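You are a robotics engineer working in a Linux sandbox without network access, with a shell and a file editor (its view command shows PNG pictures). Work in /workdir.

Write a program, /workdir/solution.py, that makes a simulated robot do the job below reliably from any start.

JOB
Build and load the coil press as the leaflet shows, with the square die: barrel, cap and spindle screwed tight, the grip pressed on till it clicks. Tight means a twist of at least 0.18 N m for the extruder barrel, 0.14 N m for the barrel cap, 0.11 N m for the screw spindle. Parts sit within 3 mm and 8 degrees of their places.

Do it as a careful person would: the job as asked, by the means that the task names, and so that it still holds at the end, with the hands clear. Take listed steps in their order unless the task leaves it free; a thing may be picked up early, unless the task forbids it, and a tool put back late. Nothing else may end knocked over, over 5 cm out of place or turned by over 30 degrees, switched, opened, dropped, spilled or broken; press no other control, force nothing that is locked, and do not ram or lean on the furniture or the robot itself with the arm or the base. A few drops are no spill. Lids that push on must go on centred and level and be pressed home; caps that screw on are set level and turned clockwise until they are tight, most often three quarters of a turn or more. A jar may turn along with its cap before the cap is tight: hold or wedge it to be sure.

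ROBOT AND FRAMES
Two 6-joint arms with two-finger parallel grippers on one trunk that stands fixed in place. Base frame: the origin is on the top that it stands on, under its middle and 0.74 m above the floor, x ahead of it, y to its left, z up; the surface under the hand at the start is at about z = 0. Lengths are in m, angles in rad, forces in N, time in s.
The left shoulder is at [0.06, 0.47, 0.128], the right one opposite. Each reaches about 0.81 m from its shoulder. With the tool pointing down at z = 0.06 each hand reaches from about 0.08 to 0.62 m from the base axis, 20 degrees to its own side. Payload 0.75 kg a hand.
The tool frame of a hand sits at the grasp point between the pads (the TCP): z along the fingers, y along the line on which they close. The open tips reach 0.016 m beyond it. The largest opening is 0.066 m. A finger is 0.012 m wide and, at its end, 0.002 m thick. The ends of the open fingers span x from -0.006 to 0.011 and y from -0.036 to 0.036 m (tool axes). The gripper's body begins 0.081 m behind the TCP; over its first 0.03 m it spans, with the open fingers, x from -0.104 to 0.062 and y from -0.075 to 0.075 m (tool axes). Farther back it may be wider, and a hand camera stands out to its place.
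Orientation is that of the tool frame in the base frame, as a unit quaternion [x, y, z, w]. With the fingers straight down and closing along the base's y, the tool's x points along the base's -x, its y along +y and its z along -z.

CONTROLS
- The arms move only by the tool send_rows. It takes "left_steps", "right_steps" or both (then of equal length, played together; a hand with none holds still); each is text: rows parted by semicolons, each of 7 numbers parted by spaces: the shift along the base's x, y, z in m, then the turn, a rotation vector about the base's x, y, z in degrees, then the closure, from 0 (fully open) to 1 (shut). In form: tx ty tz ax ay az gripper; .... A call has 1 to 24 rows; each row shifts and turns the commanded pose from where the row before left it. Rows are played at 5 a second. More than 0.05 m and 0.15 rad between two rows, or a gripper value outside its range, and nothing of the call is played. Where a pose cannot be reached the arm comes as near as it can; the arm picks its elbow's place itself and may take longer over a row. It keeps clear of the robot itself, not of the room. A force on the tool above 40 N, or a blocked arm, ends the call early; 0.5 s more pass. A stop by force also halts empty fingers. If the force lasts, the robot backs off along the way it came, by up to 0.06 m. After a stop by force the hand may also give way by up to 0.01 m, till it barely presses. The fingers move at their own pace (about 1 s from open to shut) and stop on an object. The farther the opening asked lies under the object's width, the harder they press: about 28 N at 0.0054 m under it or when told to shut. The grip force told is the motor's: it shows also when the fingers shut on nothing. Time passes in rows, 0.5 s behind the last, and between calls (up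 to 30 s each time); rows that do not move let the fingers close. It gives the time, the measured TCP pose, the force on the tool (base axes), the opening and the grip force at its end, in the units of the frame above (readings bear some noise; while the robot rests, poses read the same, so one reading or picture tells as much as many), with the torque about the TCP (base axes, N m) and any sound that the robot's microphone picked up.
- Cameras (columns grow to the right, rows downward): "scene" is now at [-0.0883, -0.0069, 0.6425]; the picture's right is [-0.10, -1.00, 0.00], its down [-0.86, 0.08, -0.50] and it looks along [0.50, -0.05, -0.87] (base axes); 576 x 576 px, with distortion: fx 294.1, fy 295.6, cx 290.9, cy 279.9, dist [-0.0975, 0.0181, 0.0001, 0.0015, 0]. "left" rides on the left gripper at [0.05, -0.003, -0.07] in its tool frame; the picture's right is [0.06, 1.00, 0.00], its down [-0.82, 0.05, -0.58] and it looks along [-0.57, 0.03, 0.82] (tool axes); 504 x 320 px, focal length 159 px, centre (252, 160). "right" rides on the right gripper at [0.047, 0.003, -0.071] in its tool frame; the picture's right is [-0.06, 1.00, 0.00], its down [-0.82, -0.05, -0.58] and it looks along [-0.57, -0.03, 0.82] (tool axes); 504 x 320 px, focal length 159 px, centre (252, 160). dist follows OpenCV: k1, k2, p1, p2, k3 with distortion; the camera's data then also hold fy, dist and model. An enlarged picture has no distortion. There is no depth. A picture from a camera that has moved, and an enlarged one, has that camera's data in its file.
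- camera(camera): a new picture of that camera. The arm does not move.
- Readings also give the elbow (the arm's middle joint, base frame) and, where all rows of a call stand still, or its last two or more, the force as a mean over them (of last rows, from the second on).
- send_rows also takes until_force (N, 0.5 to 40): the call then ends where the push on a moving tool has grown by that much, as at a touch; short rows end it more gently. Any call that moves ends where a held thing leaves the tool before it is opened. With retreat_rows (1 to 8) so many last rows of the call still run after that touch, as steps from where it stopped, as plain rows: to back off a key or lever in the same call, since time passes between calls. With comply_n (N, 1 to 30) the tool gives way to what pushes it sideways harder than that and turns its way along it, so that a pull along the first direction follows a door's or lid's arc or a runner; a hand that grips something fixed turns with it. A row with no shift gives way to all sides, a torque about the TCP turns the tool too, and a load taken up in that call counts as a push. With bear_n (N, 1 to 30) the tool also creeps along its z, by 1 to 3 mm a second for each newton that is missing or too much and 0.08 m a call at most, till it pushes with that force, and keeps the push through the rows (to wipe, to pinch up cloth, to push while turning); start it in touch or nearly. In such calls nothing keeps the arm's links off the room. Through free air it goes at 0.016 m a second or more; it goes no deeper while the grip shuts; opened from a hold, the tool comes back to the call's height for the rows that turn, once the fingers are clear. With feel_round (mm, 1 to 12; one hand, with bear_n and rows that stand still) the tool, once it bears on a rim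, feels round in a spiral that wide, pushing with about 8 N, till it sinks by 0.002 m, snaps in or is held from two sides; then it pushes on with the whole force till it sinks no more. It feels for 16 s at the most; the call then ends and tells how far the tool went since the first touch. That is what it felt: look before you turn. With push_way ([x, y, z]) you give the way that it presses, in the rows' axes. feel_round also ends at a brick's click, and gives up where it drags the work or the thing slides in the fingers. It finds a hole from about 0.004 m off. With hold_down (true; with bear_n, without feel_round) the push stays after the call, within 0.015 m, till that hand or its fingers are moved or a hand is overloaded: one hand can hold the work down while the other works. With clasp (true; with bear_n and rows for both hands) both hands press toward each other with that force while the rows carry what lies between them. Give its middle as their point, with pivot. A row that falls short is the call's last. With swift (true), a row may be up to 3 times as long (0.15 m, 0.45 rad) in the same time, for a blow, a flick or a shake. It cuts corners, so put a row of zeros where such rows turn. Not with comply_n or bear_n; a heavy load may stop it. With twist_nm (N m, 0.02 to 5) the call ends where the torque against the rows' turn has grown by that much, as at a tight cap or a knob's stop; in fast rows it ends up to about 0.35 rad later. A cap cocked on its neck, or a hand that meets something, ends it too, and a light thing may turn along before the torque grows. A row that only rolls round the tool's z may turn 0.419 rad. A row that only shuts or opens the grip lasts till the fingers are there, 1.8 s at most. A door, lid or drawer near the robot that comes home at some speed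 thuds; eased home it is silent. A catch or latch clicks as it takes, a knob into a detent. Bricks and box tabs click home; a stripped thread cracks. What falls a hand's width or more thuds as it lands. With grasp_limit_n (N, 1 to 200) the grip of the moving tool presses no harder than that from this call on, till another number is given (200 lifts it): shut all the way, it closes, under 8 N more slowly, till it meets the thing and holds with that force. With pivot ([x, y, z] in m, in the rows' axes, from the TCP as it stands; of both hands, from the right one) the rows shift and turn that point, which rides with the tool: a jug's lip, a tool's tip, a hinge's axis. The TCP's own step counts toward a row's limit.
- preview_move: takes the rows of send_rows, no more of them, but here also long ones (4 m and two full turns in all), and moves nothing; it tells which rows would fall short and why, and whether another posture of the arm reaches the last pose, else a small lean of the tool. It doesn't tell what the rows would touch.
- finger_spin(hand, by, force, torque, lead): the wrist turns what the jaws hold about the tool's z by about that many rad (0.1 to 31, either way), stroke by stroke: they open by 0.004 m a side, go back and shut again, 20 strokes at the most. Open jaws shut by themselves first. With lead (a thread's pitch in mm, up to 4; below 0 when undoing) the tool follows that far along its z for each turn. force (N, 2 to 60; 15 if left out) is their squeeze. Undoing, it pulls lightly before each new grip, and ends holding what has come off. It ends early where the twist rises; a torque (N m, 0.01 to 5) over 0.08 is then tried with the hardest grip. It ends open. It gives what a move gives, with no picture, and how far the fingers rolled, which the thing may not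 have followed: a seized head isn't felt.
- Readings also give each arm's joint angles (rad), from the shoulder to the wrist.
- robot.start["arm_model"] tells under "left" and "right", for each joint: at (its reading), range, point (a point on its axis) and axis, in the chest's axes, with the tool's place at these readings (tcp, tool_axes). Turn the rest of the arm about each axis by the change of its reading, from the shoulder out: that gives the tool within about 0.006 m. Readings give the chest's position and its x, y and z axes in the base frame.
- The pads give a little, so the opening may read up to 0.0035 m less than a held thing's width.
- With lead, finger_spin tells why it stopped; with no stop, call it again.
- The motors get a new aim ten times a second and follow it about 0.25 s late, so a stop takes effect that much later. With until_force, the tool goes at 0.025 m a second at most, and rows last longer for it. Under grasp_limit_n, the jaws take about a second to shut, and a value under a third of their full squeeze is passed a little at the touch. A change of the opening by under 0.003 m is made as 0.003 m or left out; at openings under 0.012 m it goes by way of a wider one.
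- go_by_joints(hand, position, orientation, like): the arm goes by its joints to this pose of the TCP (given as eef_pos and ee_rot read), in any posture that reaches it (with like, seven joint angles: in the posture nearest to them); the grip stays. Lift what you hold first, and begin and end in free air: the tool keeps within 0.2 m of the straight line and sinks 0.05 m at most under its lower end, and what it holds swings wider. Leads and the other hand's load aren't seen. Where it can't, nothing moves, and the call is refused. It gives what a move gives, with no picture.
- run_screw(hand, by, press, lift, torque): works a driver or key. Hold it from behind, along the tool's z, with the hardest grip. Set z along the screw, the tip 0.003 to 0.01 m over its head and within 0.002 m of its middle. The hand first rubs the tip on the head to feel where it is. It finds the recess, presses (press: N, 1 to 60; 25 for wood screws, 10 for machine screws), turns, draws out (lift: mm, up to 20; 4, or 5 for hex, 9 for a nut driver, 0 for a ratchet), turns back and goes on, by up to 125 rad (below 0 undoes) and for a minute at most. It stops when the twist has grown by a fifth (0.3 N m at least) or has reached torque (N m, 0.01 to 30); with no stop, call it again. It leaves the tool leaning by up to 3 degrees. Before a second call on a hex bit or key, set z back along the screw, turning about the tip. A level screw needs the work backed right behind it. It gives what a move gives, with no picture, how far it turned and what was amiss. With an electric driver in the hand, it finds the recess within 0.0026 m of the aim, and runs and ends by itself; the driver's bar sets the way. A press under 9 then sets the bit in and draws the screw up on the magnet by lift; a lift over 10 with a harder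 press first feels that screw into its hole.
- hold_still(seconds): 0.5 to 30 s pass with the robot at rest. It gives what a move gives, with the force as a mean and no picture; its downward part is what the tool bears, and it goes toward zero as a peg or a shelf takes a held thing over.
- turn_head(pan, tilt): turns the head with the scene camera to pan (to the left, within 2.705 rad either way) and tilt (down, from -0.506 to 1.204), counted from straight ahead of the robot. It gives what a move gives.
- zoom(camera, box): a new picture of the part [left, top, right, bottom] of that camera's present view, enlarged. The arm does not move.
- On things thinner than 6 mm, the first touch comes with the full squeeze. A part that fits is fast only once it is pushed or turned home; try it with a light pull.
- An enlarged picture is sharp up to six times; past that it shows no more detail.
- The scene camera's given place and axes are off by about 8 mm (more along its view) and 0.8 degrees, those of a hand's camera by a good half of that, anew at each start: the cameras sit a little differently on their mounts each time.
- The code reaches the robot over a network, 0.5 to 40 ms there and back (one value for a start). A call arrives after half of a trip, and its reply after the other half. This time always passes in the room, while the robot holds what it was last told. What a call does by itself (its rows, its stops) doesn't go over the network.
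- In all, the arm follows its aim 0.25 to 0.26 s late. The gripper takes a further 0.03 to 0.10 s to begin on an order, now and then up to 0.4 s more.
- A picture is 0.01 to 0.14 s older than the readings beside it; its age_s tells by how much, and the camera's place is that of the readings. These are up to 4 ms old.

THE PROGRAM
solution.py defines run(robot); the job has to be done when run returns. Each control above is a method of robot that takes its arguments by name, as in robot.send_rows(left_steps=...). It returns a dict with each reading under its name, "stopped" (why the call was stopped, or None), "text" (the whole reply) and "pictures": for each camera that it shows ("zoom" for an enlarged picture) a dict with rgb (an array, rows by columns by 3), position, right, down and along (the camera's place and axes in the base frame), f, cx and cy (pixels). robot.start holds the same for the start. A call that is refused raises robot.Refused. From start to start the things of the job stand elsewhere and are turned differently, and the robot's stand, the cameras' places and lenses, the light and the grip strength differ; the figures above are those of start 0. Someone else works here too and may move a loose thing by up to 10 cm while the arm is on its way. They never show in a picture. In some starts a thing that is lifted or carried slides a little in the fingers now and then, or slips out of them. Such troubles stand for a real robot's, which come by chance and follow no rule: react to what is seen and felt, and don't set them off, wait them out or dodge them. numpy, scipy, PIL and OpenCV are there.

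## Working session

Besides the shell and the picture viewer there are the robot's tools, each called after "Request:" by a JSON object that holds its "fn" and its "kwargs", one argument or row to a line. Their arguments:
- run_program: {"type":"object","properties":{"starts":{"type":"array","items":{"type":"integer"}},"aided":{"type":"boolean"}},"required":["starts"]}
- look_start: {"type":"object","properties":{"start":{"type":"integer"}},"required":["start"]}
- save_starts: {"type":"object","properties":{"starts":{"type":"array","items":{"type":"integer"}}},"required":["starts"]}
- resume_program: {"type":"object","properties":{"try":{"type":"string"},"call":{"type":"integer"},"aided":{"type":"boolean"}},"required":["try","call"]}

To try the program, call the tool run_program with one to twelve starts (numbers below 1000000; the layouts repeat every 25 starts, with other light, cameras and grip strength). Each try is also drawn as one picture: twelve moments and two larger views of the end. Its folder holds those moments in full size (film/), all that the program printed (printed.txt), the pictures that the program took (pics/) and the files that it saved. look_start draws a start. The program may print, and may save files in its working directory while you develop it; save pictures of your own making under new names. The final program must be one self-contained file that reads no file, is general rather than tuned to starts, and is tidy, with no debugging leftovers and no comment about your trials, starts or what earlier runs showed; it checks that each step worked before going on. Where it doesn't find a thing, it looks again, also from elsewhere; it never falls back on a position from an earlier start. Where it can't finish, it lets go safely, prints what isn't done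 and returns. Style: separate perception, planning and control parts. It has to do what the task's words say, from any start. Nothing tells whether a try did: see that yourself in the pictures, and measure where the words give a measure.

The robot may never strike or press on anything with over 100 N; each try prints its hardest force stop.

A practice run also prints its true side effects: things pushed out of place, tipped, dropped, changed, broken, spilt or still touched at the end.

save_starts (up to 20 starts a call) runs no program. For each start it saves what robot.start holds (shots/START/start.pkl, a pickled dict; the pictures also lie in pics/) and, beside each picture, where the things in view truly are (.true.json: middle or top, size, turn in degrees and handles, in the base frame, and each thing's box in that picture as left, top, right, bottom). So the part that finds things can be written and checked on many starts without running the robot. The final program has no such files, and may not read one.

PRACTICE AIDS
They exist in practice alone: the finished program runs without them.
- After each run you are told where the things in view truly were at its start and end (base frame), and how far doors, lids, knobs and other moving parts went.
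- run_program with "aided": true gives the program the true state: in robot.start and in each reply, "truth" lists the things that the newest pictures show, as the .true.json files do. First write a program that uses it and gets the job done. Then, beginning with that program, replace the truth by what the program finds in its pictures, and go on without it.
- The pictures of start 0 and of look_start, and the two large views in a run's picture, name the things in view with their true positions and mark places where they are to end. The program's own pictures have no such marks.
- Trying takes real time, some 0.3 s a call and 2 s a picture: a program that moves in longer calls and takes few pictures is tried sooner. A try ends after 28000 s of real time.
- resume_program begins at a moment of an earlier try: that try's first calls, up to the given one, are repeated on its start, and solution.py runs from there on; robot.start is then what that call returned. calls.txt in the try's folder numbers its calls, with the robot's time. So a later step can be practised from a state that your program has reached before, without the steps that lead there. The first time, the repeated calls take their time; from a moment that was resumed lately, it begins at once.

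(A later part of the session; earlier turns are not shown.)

View /workdir/view/a.png

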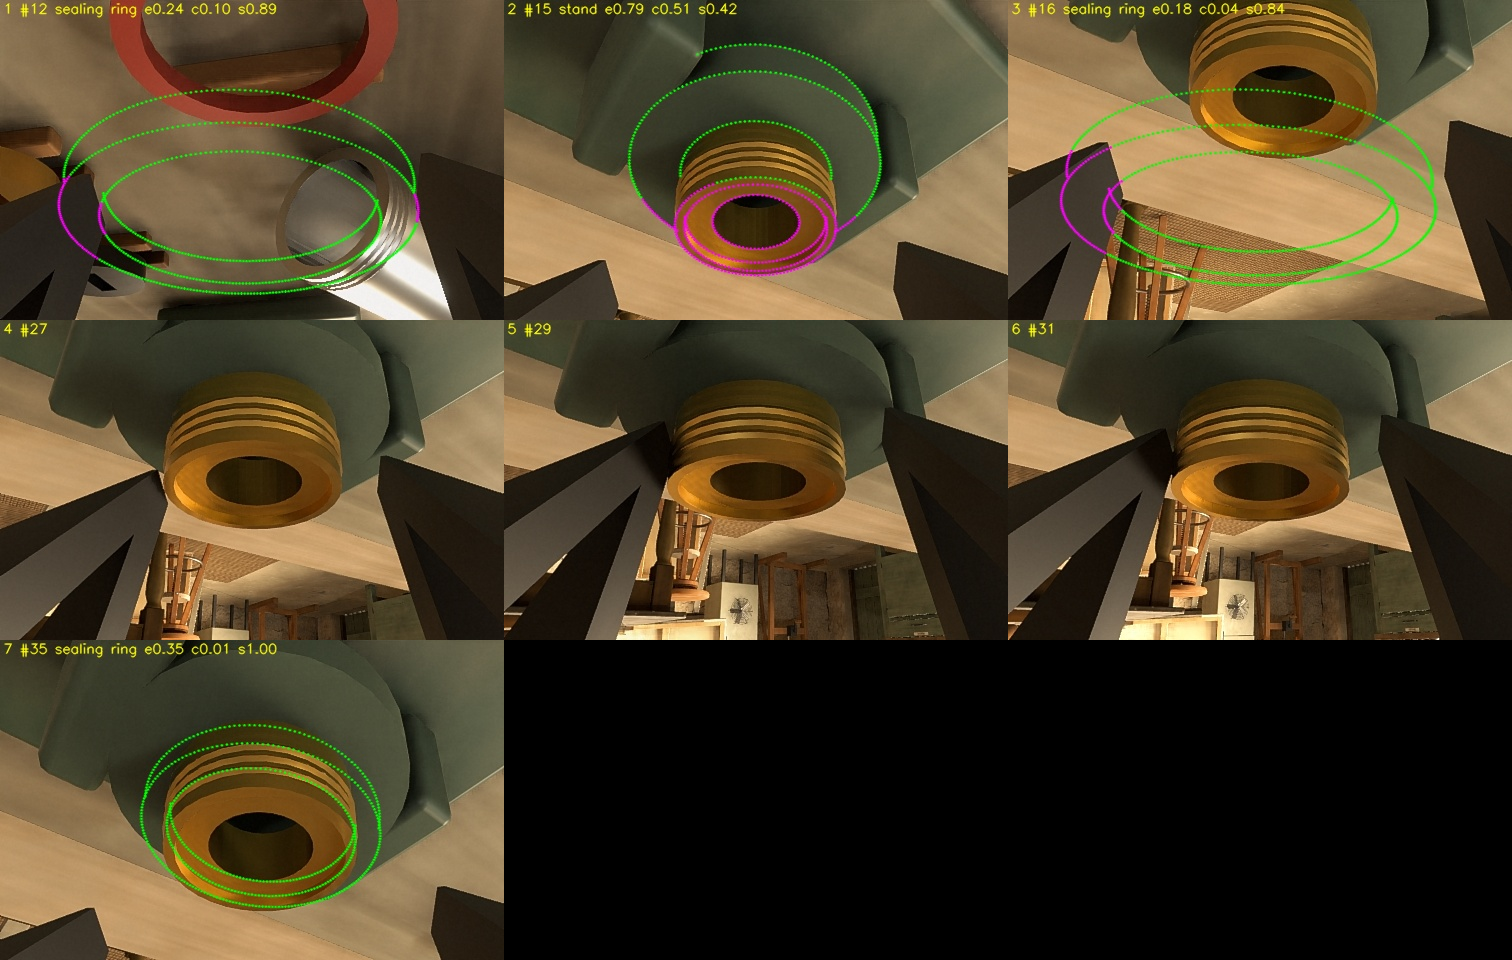

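```bash
cd /workdir; ls; wc -l src/*.py
```

```text
build.py
cr.py
exp
grid.py
jl.py
lg.py
mont.py
pics
runs
shots
solution.py
src
start0
tab.py
view
    52 src/dev.py
    39 src/dv.py
   123 src/dv2.py
    66 src/dv3.py
    42 src/dv4.py
    30 src/kin.py
   115 src/p0_head.py
   167 src/p1_models.py
   263 src/p2_vision.py
   170 src/p3_planning.py
   171 src/p4_control.py
    63 src/p5_job.py
   949 src/prog.py
   103 src/vis0.py
  2353 total
```

```bash
cd /workdir; cat src/p0_head.py src/p1_models.py src/p2_vision.py
```

```text
"""Builds and loads the coil press as its leaflet shows.

Parts of this file: geometry, part models, perception, planning, control, the job.
Lengths are in m and angles in rad, except in the part models, which are in mm.
"""
from dataclasses import dataclass, field
from functools import cached_property
from itertools import product

import cv2
import numpy as np
from scipy.optimize import least_squares
from scipy.spatial.distance import cdist
from scipy.spatial.transform import Rotation


class Trouble(Exception):
    """A step did not work out; the message says what was seen or felt."""


# ======================================================================================
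# Geometry
# ======================================================================================

X, Y, Z = np.eye(3)


def rot(vector):
    return Rotation.from_rotvec(vector).as_matrix()


def rotvec(matrix):
    return Rotation.from_matrix(matrix).as_rotvec()


def rot_y(angle):
    c, s = np.cos(angle), np.sin(angle)
    return np.array([[c, 0, s], [0, 1, 0], [-s, 0, c]])


def rot_z(angle):
    c, s = np.cos(angle), np.sin(angle)
    return np.array([[c, -s, 0], [s, c, 0], [0, 0, 1]])


def norm(vector):
    return float(np.linalg.norm(vector))


def unit(vector):
    return np.asarray(vector, float) / (norm(vector) + 1e-12)


def wrap(angle, period=2 * np.pi):
    return (angle + period / 2) % period - period / 2


def angle_between(a, b):
    return float(np.arccos(np.clip(unit(a) @ unit(b), -1, 1)))


def turn_onto(a, b):
    """The least rotation that takes direction a to direction b."""
    axis = np.cross(a, b)
    if norm(axis) < 1e-9:
        axis = np.cross(a, X if abs(unit(a)[0]) < 0.9 else Y)
    return rot(unit(axis) * angle_between(a, b))


def around(count, start=0.0):
    return start + np.arange(count) * 2 * np.pi / count


def heading(azimuth):
    return np.array([np.cos(azimuth), np.sin(azimuth), 0.0])


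class Pose:
    """A rigid transform: rotation R, then shift p."""

    def __init__(self, R=None, p=(0, 0, 0)):
        self.R = np.eye(3) if R is None else R
        self.p = np.array(p, float)

    def __matmul__(self, other):
        return Pose(self.R @ other.R, self.p + self.R @ other.p)

    def __call__(self, points):
        return np.asarray(points) @ self.R.T + self.p

    @property
    def inv(self):
        return Pose(self.R.T, -self.R.T @ self.p)

    @property
    def axis(self):
        return self.R[:, 2]

    @property
    def yaw(self):
        return float(np.arctan2(self.R[1, 0], self.R[0, 0]))

    def at(self, height):
        """The point that far along the pose's own z."""
        return self.p + height * self.axis

    def shifted(self, shift):
        return Pose(self.R, self.p + shift)

    def turned(self, R, about):
        return Pose(R @ self.R, about + R @ (self.p - about))

    def toward(self, other, share):
        return Pose(rot(share * rotvec(other.R @ self.R.T)) @ self.R,
                    self.p + share * (other.p - self.p))


# ======================================================================================
# Part models (mm; origin on the axis at the lower end, z up as built in)
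# ======================================================================================

class Shape:
    """A body of tubes and boxes, with the edges that a picture of it shows.

    tubes: (z0, z1, inner radius, outer radius); boxes: (low corner, high corner);
    circles: (z, radius); flanks: (z0, z1, radius) of outlines; lines: (end, end).
    """

    def __init__(self, tubes=(), boxes=(), circles=(), flanks=(), lines=()):
        self.tubes = np.reshape(tubes, (-1, 4)) / 1000
        self.boxes = np.reshape(boxes, (-1, 2, 3)) / 1000
        self.circles = np.reshape(circles, (-1, 2)) / 1000
        self.flanks = np.reshape(flanks, (-1, 3)) / 1000
        self.lines = np.reshape(lines, (-1, 2, 3)) / 1000

    def contains(self, points, skin=0.0003):
        radius, z = np.hypot(points[..., 0], points[..., 1]), points[..., 2]
        inside = np.zeros(z.shape, bool)
        for z0, z1, inner, outer in self.tubes:
            inside |= ((z > z0 + skin) & (z < z1 - skin) & (radius < outer - skin)
                       & (radius >= (inner + skin if inner else 0)))
        for low, high in self.boxes:
            inside |= ((points > low + skin) & (points < high - skin)).all(-1)
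        return inside

    def distance(self, points):
        """Signed distance of points from the body, its bores counted as filled."""
        radius, z = np.hypot(points[:, 0], points[:, 1]), points[:, 2]
        excess = [np.column_stack([radius - outer, np.maximum(z0 - z, z - z1)])
                  for z0, z1, _, outer in self.tubes]
        excess += [np.maximum(low - points, points - high) for low, high in self.boxes]
        return np.min([np.linalg.norm(np.maximum(e, 0), axis=1) + np.minimum(e.max(1), 0)
                       for e in excess], axis=0)

    def edges(self, eye, step):
        """Points and tangents of the edges that can be seen from the point eye."""
        points, tangents, lines = [], [], list(self.lines)
        for z, radius in self.circles:
            a = around(max(8, int(2 * np.pi * radius / step)))
            points.append(np.column_stack([radius * np.cos(a), radius * np.sin(a), z + 0 * a]))
            tangents.append(np.column_stack([-np.sin(a), np.cos(a), 0 * a]))
        for z0, z1, radius in self.flanks:
            spread = np.arccos(radius / max(np.hypot(eye[0], eye[1]), radius))
            for side in (-spread, spread) if spread > 0.2 else ():
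                foot = radius * heading(np.arctan2(eye[1], eye[0]) + side)
                lines.append((foot + z0 * Z, foot + z1 * Z))
        for a, b in lines:
            count = max(2, int(norm(b - a) / step))
            points.append(a + np.outer((np.arange(count) + 0.5) / count, b - a))
            tangents.append(np.tile(unit(b - a), (count, 1)))
        points, tangents = np.vstack(points), np.vstack(tangents)
        rays = eye - points
        rays /= np.linalg.norm(rays, axis=1, keepdims=True)
        reach = 0.0008 * 1.16 ** np.arange(34)
        seen = ~self.contains(points[:, None] + rays[:, None] * reach[:, None]).any(1)
        return points[seen], tangents[seen]

    @cached_property
    def hull(self):
        """Points that span the body."""
        points = [outer * heading(a) + z * Z for z0, z1, _, outer in self.tubes
                  for z in (z0, z1) for a in around(16)]
        points += [(x, y, z) for box in self.boxes
                   for x in box[:, 0] for y in box[:, 1] for z in box[:, 2]]
        return np.array(points)

    @cached_property
    def bounds(self):
        return self.hull.min(0), self.hull.max(0)

    @cached_property
    def core(self):
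        """Points well inside the tubes: from any side they show the body's colour."""
        return np.array([(0.65 * outer + 0.35 * inner) * heading(a) + (z0 + k * (z1 - z0)) * Z
                         for z0, z1, inner, outer in self.tubes
                         for k in (0.25, 0.75) for a in around(8, k)])


def rectangle(x, y, z):
    corners = [(-x, -y, z), (x, -y, z), (x, y, z), (-x, y, z)]
    return list(zip(corners, corners[1:] + corners[:1]))


def block(x, y, z):
    """An upright box with its origin in the middle of its foot."""
    posts = [((a, b, 0), (a, b, z)) for a in (-x, x) for b in (-y, y)]
    return Shape(boxes=[((-x, -y, 0), (x, y, z))],
                 lines=rectangle(x, y, 0) + rectangle(x, y, z) + posts)


def slug(height, chamfer, bands=()):
    low, high, face = chamfer, height - chamfer, 16 - chamfer
    return Shape(tubes=[(0, height, 0, face), (low, high, 0, 16)], flanks=[(low, high, 16)],
                 circles=[(0, face), (height, face)] + [(z, 16) for z in (low, high, *bands)])


@dataclass(frozen=True, eq=False)
class Part:
    name: str
    colour: str
    shape: Shape
    radius: float = 0       # where it is held for building in (m, like the next two)
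    hold: float = 0         # height of the finger tips on it then
    seat: float = 0         # height of its lower end over the stand's foot once built in
    squeeze: float = 200    # most that the grip may press, N
    two_way: bool = False   # either end may be the top

    @property
    def height(self):
        return float(self.shape.hull[:, 2].max())


STAND = Part("stand", "brass", Shape(
    tubes=[(41, 50, 11.8, 35), (50, 64.9, 11.8, 21.5), (64.9, 68, 19.1, 21.6)],
    boxes=[((-75, -55, 0), (75, 55, 13.5)), ((32, -24.5, 0), (46, 24.5, 49)),
           ((-46, -24.5, 0), (-32, 24.5, 49))],
    circles=[(68, 21.57), (68, 19.13), (64.9, 11.84), (64.9, 19.13), (50, 35), (41, 35),
             (50, 21.4)]), 0.0215, 0.055)
RING = Part("sealing ring", "red", Shape(
    tubes=[(0, 4.9, 22.3, 28)], circles=[(4.9, 28), (4.9, 22.3), (0, 28), (0, 22.3)]),
    0.028, 0.0005, 0.050, 4, True)
DIE = Part("square die", "brass", Shape(
    tubes=[(0, 9, 0, 18.5)], circles=[(9, 18.5), (0, 18.5)], lines=rectangle(6, 6, 9)),
    0.0185, 0.0035, 0.065, 200, True)
BARREL = Part("extruder barrel", "steel", Shape(
    tubes=[(0, 21, 22.1, 26.6), (18, 95, 17.3, 21)], flanks=[(0, 21, 26.7), (21, 95, 21)],
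    circles=[(0, 26.7), (0, 22.1), (21, 26.7), (21, 21), (95, 21), (95, 17.3)]),
    0.021, 0.075, 0.055)
RED_PLUG = Part("terracotta clay plug", "clay", slug(24, 2), 0.016, 0.014, 0.074, 5, True)
WHITE_PLUG = Part("white clay plug", "white", slug(24, 2), 0.016, 0.014, 0.098, 5, True)
PISTON = Part("extruder piston", "blue", slug(20, 1.5, (8.3, 11.7)), 0.016, 0.012, 0.122, 200, True)
CAP = Part("barrel cap", "brass", Shape(
    tubes=[(0, 21.8, 6.4, 26.2)], flanks=[(0, 21.8, 26.3)],
    circles=[(21.8, 26.1), (21.8, 6.4), (0, 26.3)]), 0.0263, 0.007, 0.138)
SPINDLE = Part("screw spindle", "steel", Shape(
    tubes=[(0, 46, 0, 4.9), (46, 60.3, 0, 14), (46, 78, 0, 4)],
    circles=[(46, 14), (60.3, 14), (77, 4), (0.5, 3.9)],
    flanks=[(2, 46, 4.9), (46, 60.3, 14), (60.3, 76, 4)]), 0.014, 0.050, 0.142)
GRIP = Part("black hand grip", "black", Shape(
    tubes=[(0, 17, 0, 27.5), (0, 20, 0, 25)], circles=[(20, 24.95), (3, 27.5)],
    flanks=[(3, 17, 27.5)]), 0.0275, 0.007, 0.202)
ORDER = [RING, DIE, BARREL, RED_PLUG, WHITE_PLUG, PISTON, CAP, SPINDLE, GRIP]

# A finger's cross sections in the tool frame: z, lowest and highest x, and the inner and
# outer y beyond half of the opening.
FINGER = np.array([(16, -1.3, 8.6, 0, 1.8), (8, -4, 10.2, 0.7, 5.3), (-2, -7.5, 12.2, 1.7, 9.7),
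                   (-15, -12, 14.9, 3, 15.3), (-30, -17, 17, 4.4, 28),
                   (-45, -22.5, 19, 5.8, 42), (-60, -28, 21, 7, 42)]) / 1000
PINCH = np.array([0.0036, 0, 0.012])    # midway between the pads


def finger_points(opening, side):
    return np.array([(x, side * (opening / 2 + y), z) for z, *across in FINGER
                     for x in across[:2] for y in across[2:]])


def finger_outline(opening):
    """The edges of both fingers as the hand's camera sees them."""
    corners = np.array([(8.6, 0.03, 15.97), (-1.26, -0.1, 15.58), (-20.65, 5.38, -40),
                        (8.64, 1.6, 15.97), (14.89, 15.31, -15)]) + 500 * opening * Y
    lines = corners[[(0, 1), (1, 2), (3, 4), (0, 3)],]
    return Shape(boxes=[((0, 0, 0), (0.1, 0.1, 0.1))], lines=[*lines, *lines * [1, -1, 1]])


# ======================================================================================
# Perception
# ======================================================================================

# Mean and spread of log(R/G), log(G/B) and log brightness over the picture's median.
COLOURS = {
    "brass": ((0.39, 1.10, 0.0), (0.14, 0.33, 3.0)),
    "red": ((1.05, 0.30, 0.0), (0.22, 0.17, 3.0)),
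    "clay": ((0.78, 0.55, 0.0), (0.12, 0.14, 3.0)),
    "blue": ((-0.30, -0.45, 0.0), (0.25, 0.28, 3.0)),
    "green": ((-0.08, 0.28, -0.5), (0.09, 0.13, 0.8)),
    "white": ((0.12, 0.23, 0.45), (0.06, 0.08, 0.45)),
    "steel": ((0.14, 0.24, 0.0), (0.09, 0.11, 3.0)),
    "black": ((0.14, 0.18, -1.3), (0.14, 0.20, 0.6)),
}


class View:
    """An undistorted picture and the pose of its camera in the working frame."""

    def __init__(self, picture, pose=None):
        self.rgb = picture["rgb"]
        self.f = picture["f"]
        self.centre = np.array([picture["cx"], picture["cy"]]) - 0.5
        self.pose = pose or camera_pose(picture)
        self.size = np.array(self.rgb.shape[1::-1])
        self.free = np.ones(self.rgb.shape[:2], np.uint8)
        self._maps = {}

    def project(self, points):
        local = (np.asarray(points) - self.pose.p) @ self.pose.R
        return self.f * local[..., :2] / np.maximum(local[..., 2:], 1e-3) + self.centre

    def ray(self, pixel):
        return self.pose.R @ np.append((np.asarray(pixel) - self.centre) / self.f, 1)

    def on_level(self, pixel, height):
        ray = self.ray(pixel)
        return self.pose.p + ray * (height - self.pose.p[2]) / ray[2]

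    def pixel_size(self, point):
        return float((point - self.pose.p) @ self.pose.axis) / self.f

    def hide(self, points, margin=4):
        """Ignore from now on what lies behind the convex body that the points span."""
        hull = cv2.convexHull(np.clip(self.project(points), -9000, 9000).astype(np.int32))
        cv2.fillConvexPoly(self.free, hull, 0)
        cv2.polylines(self.free, [hull], True, 0, 2 * margin)
        self._maps = {}

    def shows(self, pixels):
        within = ((pixels > 3) & (pixels < self.size - 4)).all(-1)
        x, y = np.clip(np.round(pixels).astype(int), 0, self.size - 1).T
        return within & (self.free[y, x] > 0)

    @cached_property
    def tone(self):
        return cv2.GaussianBlur(np.log(self.rgb.astype(np.float32) + 25), (0, 0), 1.0)

    @cached_property
    def chroma(self):
        level = np.log(cv2.GaussianBlur(self.rgb.astype(np.float32), (0, 0), 1.2) + 4)
        red, green, blue = cv2.split(level)
        return np.dstack([red - green, green - blue, green - np.percentile(green[::4, ::4], 60)])

    def likeness(self, colour):
        """How well each pixel fits one of the COLOURS, from 0 to 1."""
        if colour not in self._maps:
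            mean, spread = np.float32(COLOURS[colour])
            off = (((self.chroma - mean) / spread) ** 2).sum(2)
            self._maps[colour] = 1 / (1 + (off / 3) ** 2)
        return self._maps[colour]

    def oriented_edges(self, shrink):
        """Edge evidence for eight directions of the normal, in a picture shrunk so often."""
        if shrink not in self._maps:
            small = shrunk(self.tone, shrink)
            gx, gy = cv2.Sobel(small, -1, 1, 0) / 8, cv2.Sobel(small, -1, 0, 1) / 8
            xx, yy, xy = (gx * gx).sum(2), (gy * gy).sum(2), (gx * gy).sum(2)
            hidden = shrunk(self.free.astype(np.float32), shrink) < 0.99
            maps = []
            for twice in around(8):
                along = (xx - yy) * np.cos(twice) + 2 * xy * np.sin(twice)
                evidence = np.float32(np.maximum(along, 0) ** 2 / (xx + yy + 0.03 ** 2) ** 2)
                evidence = cv2.blur(cv2.dilate(evidence, np.ones((2, 2))), (2, 2), anchor=(0, 0))
                maps.append(np.where(hidden, np.float32(0.3), evidence))
            self._maps[shrink] = maps
        return self._maps[shrink]

    def nearest_edges(self, pixels, normals, spread):
        """For each pixel, the offset along its normal to the best edge, and its strength."""
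        steps = np.arange(-int(2.5 * spread) - 3, int(2.5 * spread) + 4)
        across = normals[:, ::-1] * [1, -1]
        grid = (pixels[:, None, None] + normals[:, None, None] * steps[:, None, None]
                + across[:, None, None] * np.array([-2, 0, 2])[:, None])
        grid = grid.reshape(len(pixels), -1, 2).astype(np.float32)
        tones = cv2.remap(self.tone, grid, None, cv2.INTER_LINEAR, None, cv2.BORDER_REPLICATE)
        tones = tones.reshape(len(pixels), -1, 3, 3).mean(2)
        slope = np.linalg.norm(tones[:, 2:] - tones[:, :-2], axis=2) / 2
        before, here, after = slope[:, :-2], slope[:, 1:-1], slope[:, 2:]
        strength = ((here >= before) & (here > after)) * here ** 2 / (here ** 2 + 0.025 ** 2)
        best = (strength * np.exp(-0.5 * (steps[2:-2] / spread) ** 2)).argmax(1)
        pick = np.arange(len(pixels)), best
        bend = np.minimum(before[pick] - 2 * here[pick] + after[pick], -1e-9)
        offsets = steps[2:-2][best] + np.clip(0.5 * (before[pick] - after[pick]) / bend, -1, 1)
        return offsets, strength[pick] * self.shows(pixels + normals * offsets[:, None])


def camera_pose(picture):
    axes = np.column_stack([picture["right"], picture["down"], picture["along"]])
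    return Pose(Rotation.from_matrix(axes).as_matrix(), picture["position"])


def shrunk(image, times):
    rows, columns = image.shape[0] // times, image.shape[1] // times
    return cv2.resize(image[:rows * times, :columns * times], (columns, rows),
                      interpolation=cv2.INTER_AREA)


@dataclass
class Sighting:
    pose: Pose
    edges: float = 0.0      # share of the expected edges that the picture bears out
    colour: float = 0.0     # share of the body that has the expected colour
    shown: float = 0.0      # share of the edges that nothing hides

    @property
    def score(self):
        return self.edges * (0.4 + 0.6 * self.colour) * min(1.0, 0.4 + self.shown)


def edges_in_picture(view, shape, pose, spacing):
    """The shape's visible edge points, about spacing pixels apart: place, pixel and normal."""
    step = max(spacing * view.pixel_size(pose(shape.hull.mean(0))), 0.0005)
    points, tangents = shape.edges(pose.inv(view.pose.p), step)
    points = pose(points)
    pixels = view.project(points)
    along = view.project(points + 1e-4 * tangents @ pose.R.T) - pixels
    along /= np.linalg.norm(along, axis=1, keepdims=True) + 1e-12
    return points, pixels, along[:, ::-1] * [1, -1]


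def slide_to_match(view, shape, colour, pose, radius):
    """Shift a pose across the line of sight, by radius at most, to where it fits best."""
    middle = pose(shape.hull.mean(0))
    size = view.pixel_size(middle)
    shrink = int(np.clip(round(0.0008 / size), 1, 4))
    reach = int(min(radius / (size * shrink), 110)) + 1
    _, pixels, normals = edges_in_picture(view, shape, pose, 4 * shrink)
    maps = view.oriented_edges(shrink)
    bins = np.round(np.arctan2(normals[:, 1], normals[:, 0]) / np.pi * 8).astype(int) % 8

    def gather(layers, places, outside):
        total = np.full((2 * reach + 1,) * 2, outside * len(places), np.float32)
        for layer, (x, y) in zip(layers, np.round((places + 0.5) / shrink - 0.5).astype(int)):
            patch = layer[max(y - reach, 0):max(y + reach + 1, 0),
                          max(x - reach, 0):max(x + reach + 1, 0)]
            top, left = max(reach - y, 0), max(reach - x, 0)
            total[top:top + patch.shape[0], left:left + patch.shape[1]] += patch - outside
        return total / max(len(places), 1)

    score = gather([maps[b] for b in bins], pixels, 0.15)
    if colour:
        tint = shrunk(np.where(view.free, view.likeness(colour), np.float32(0.4)), shrink)
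        core = view.project(pose(shape.core))
        score *= 0.3 + 0.7 * gather([tint] * len(core), core, 0.2)
    row, column = np.unravel_index(score.argmax(), score.shape)
    pixel = view.project(middle) + shrink * np.array([column - reach, row - reach])
    shift = view.pose.p + view.ray(pixel) * size * view.f - middle
    return float(score.max()), pose.shifted(shift)


def fit_edges(view, shape, pose, spreads, prior=None, place_sd=0.02, tilt_sd=0.2):
    """Refine a pose until the shape's edges lie on the picture's, held loosely to a prior."""
    prior = prior or pose
    middle = shape.hull.mean(0)
    for spread in spreads:
        points, pixels, normals = edges_in_picture(view, shape, pose, 4)
        if view.shows(pixels).sum() < 8:
            break
        offsets, weights = view.nearest_edges(pixels, normals, spread)
        weights = weights * view.shows(pixels)
        local = (points - view.pose.p) @ view.pose.R
        depth = local[:, 2:]
        slope = np.hstack([normals, -(normals * local[:, :2]).sum(1, keepdims=True) / depth])
        slope = slope * view.f / depth @ view.pose.R.T
        centre = pose(middle)
        jacobian = np.hstack([slope, np.cross(points - centre, slope)])
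        pull = 2 * spread ** 2 / np.repeat([place_sd, tilt_sd], 3) ** 2
        wanted = np.r_[prior(middle) - centre, rotvec(prior.R @ pose.R.T)]
        step = np.zeros(6)
        for _ in range(4):
            trust = weights / (1 + ((offsets - jacobian @ step) / (0.5 * spread)) ** 2)
            step = np.linalg.solve(jacobian.T * trust @ jacobian + np.diag(pull),
                                   jacobian.T @ (trust * offsets) + pull * wanted)
        pose = pose.turned(rot(step[3:]), centre).shifted(step[:3])
    return pose


def judge(view, shape, colour, pose):
    _, pixels, normals = edges_in_picture(view, shape, pose, 3)
    shown = view.shows(pixels)
    if shown.sum() < 8:
        return Sighting(pose)
    offsets, strength = view.nearest_edges(pixels[shown], normals[shown], 1.5)
    tint = 1.0
    if colour:
        core = view.project(pose(shape.core))
        x, y = np.round(core[view.shows(core)]).astype(int).T
        tint = float(view.likeness(colour)[y, x].mean()) if len(x) else 0.5
    return Sighting(pose, float((strength * np.exp(-0.5 * offsets ** 2)).mean()), tint,
                    float(shown.mean()))


def locate(view, shape, colour, guesses, radius, place_sd=0.02, tilt_sd=0.2, keep=4):
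    """The best sighting of a shape within radius of any of the guessed poses."""
    middle = shape.hull.mean(0)
    if radius > 0:
        slid = sorted((slide_to_match(view, shape, colour, guess, radius) for guess in guesses),
                      key=lambda match: -match[0])
        guesses = [pose for _, pose in slid[:keep]]
    wide = float(np.clip(0.0016 / view.pixel_size(guesses[0](middle)), 2.5, 7))

    def refine(pose, prior, first):
        spreads = np.geomspace(first, 1.3, 3 + int(first))
        return judge(view, shape, colour,
                     fit_edges(view, shape, pose, spreads, prior, place_sd, tilt_sd)), prior

    best, prior = max((refine(pose, pose, wide) for pose in guesses), key=lambda s: s[0].score)
    sight = best.pose(middle) - view.pose.p
    for share in (-0.05, -0.02, 0.02, 0.05):
        if abs(share) * norm(sight) < 2 * place_sd:
            other, _ = refine(best.pose.shifted(share * sight), prior, max(wide / 2, 2))
            best = max(best, other, key=lambda s: s.score)
    return best


def find_mount(view, opening):
    """The hand camera's true pose in the tool frame, from where it sees the fingers."""
    guesses = [Pose(p=depth * view.pose.axis) for depth in np.arange(-0.02, 0.021, 0.002)]
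    fingers = locate(view, finger_outline(opening), None, guesses, 0.02, 0.006, 0.004, keep=5)
    return fingers.pose.inv @ view.pose, fingers.edges


def fit_offsets(chain, sightings, stand):
    """Joint zero errors that make all sightings of the upright stand agree, and its place.

    A sighting is the joint angles as read and the stand's pose in the tool frame.
    """
    doubt = np.radians([2.5, 1.5, 1.5, 5, 4, 4])

    def misfit(unknown):
        offsets, boss = unknown[:6], unknown[6:]
        seen = [chain.forward(q + offsets) @ pose for q, pose in sightings]
        return np.concatenate([offsets / doubt, (boss - stand.at(0.06)) / [0.008, 0.008, 0.003],
                               *(np.r_[(pose.at(0.06) - boss) / 0.0007, pose.axis[:2] / 0.008]
                                 for pose in seen)])

    fit = least_squares(misfit, np.r_[np.zeros(6), stand.at(0.06)], x_scale=0.01)
    fit = least_squares(misfit, fit.x, x_scale=0.01, loss="soft_l1")
    return fit.x[:6], Pose(stand.R, fit.x[6:] - 0.06 * Z), float(np.median(np.abs(fit.fun[9:])))
```

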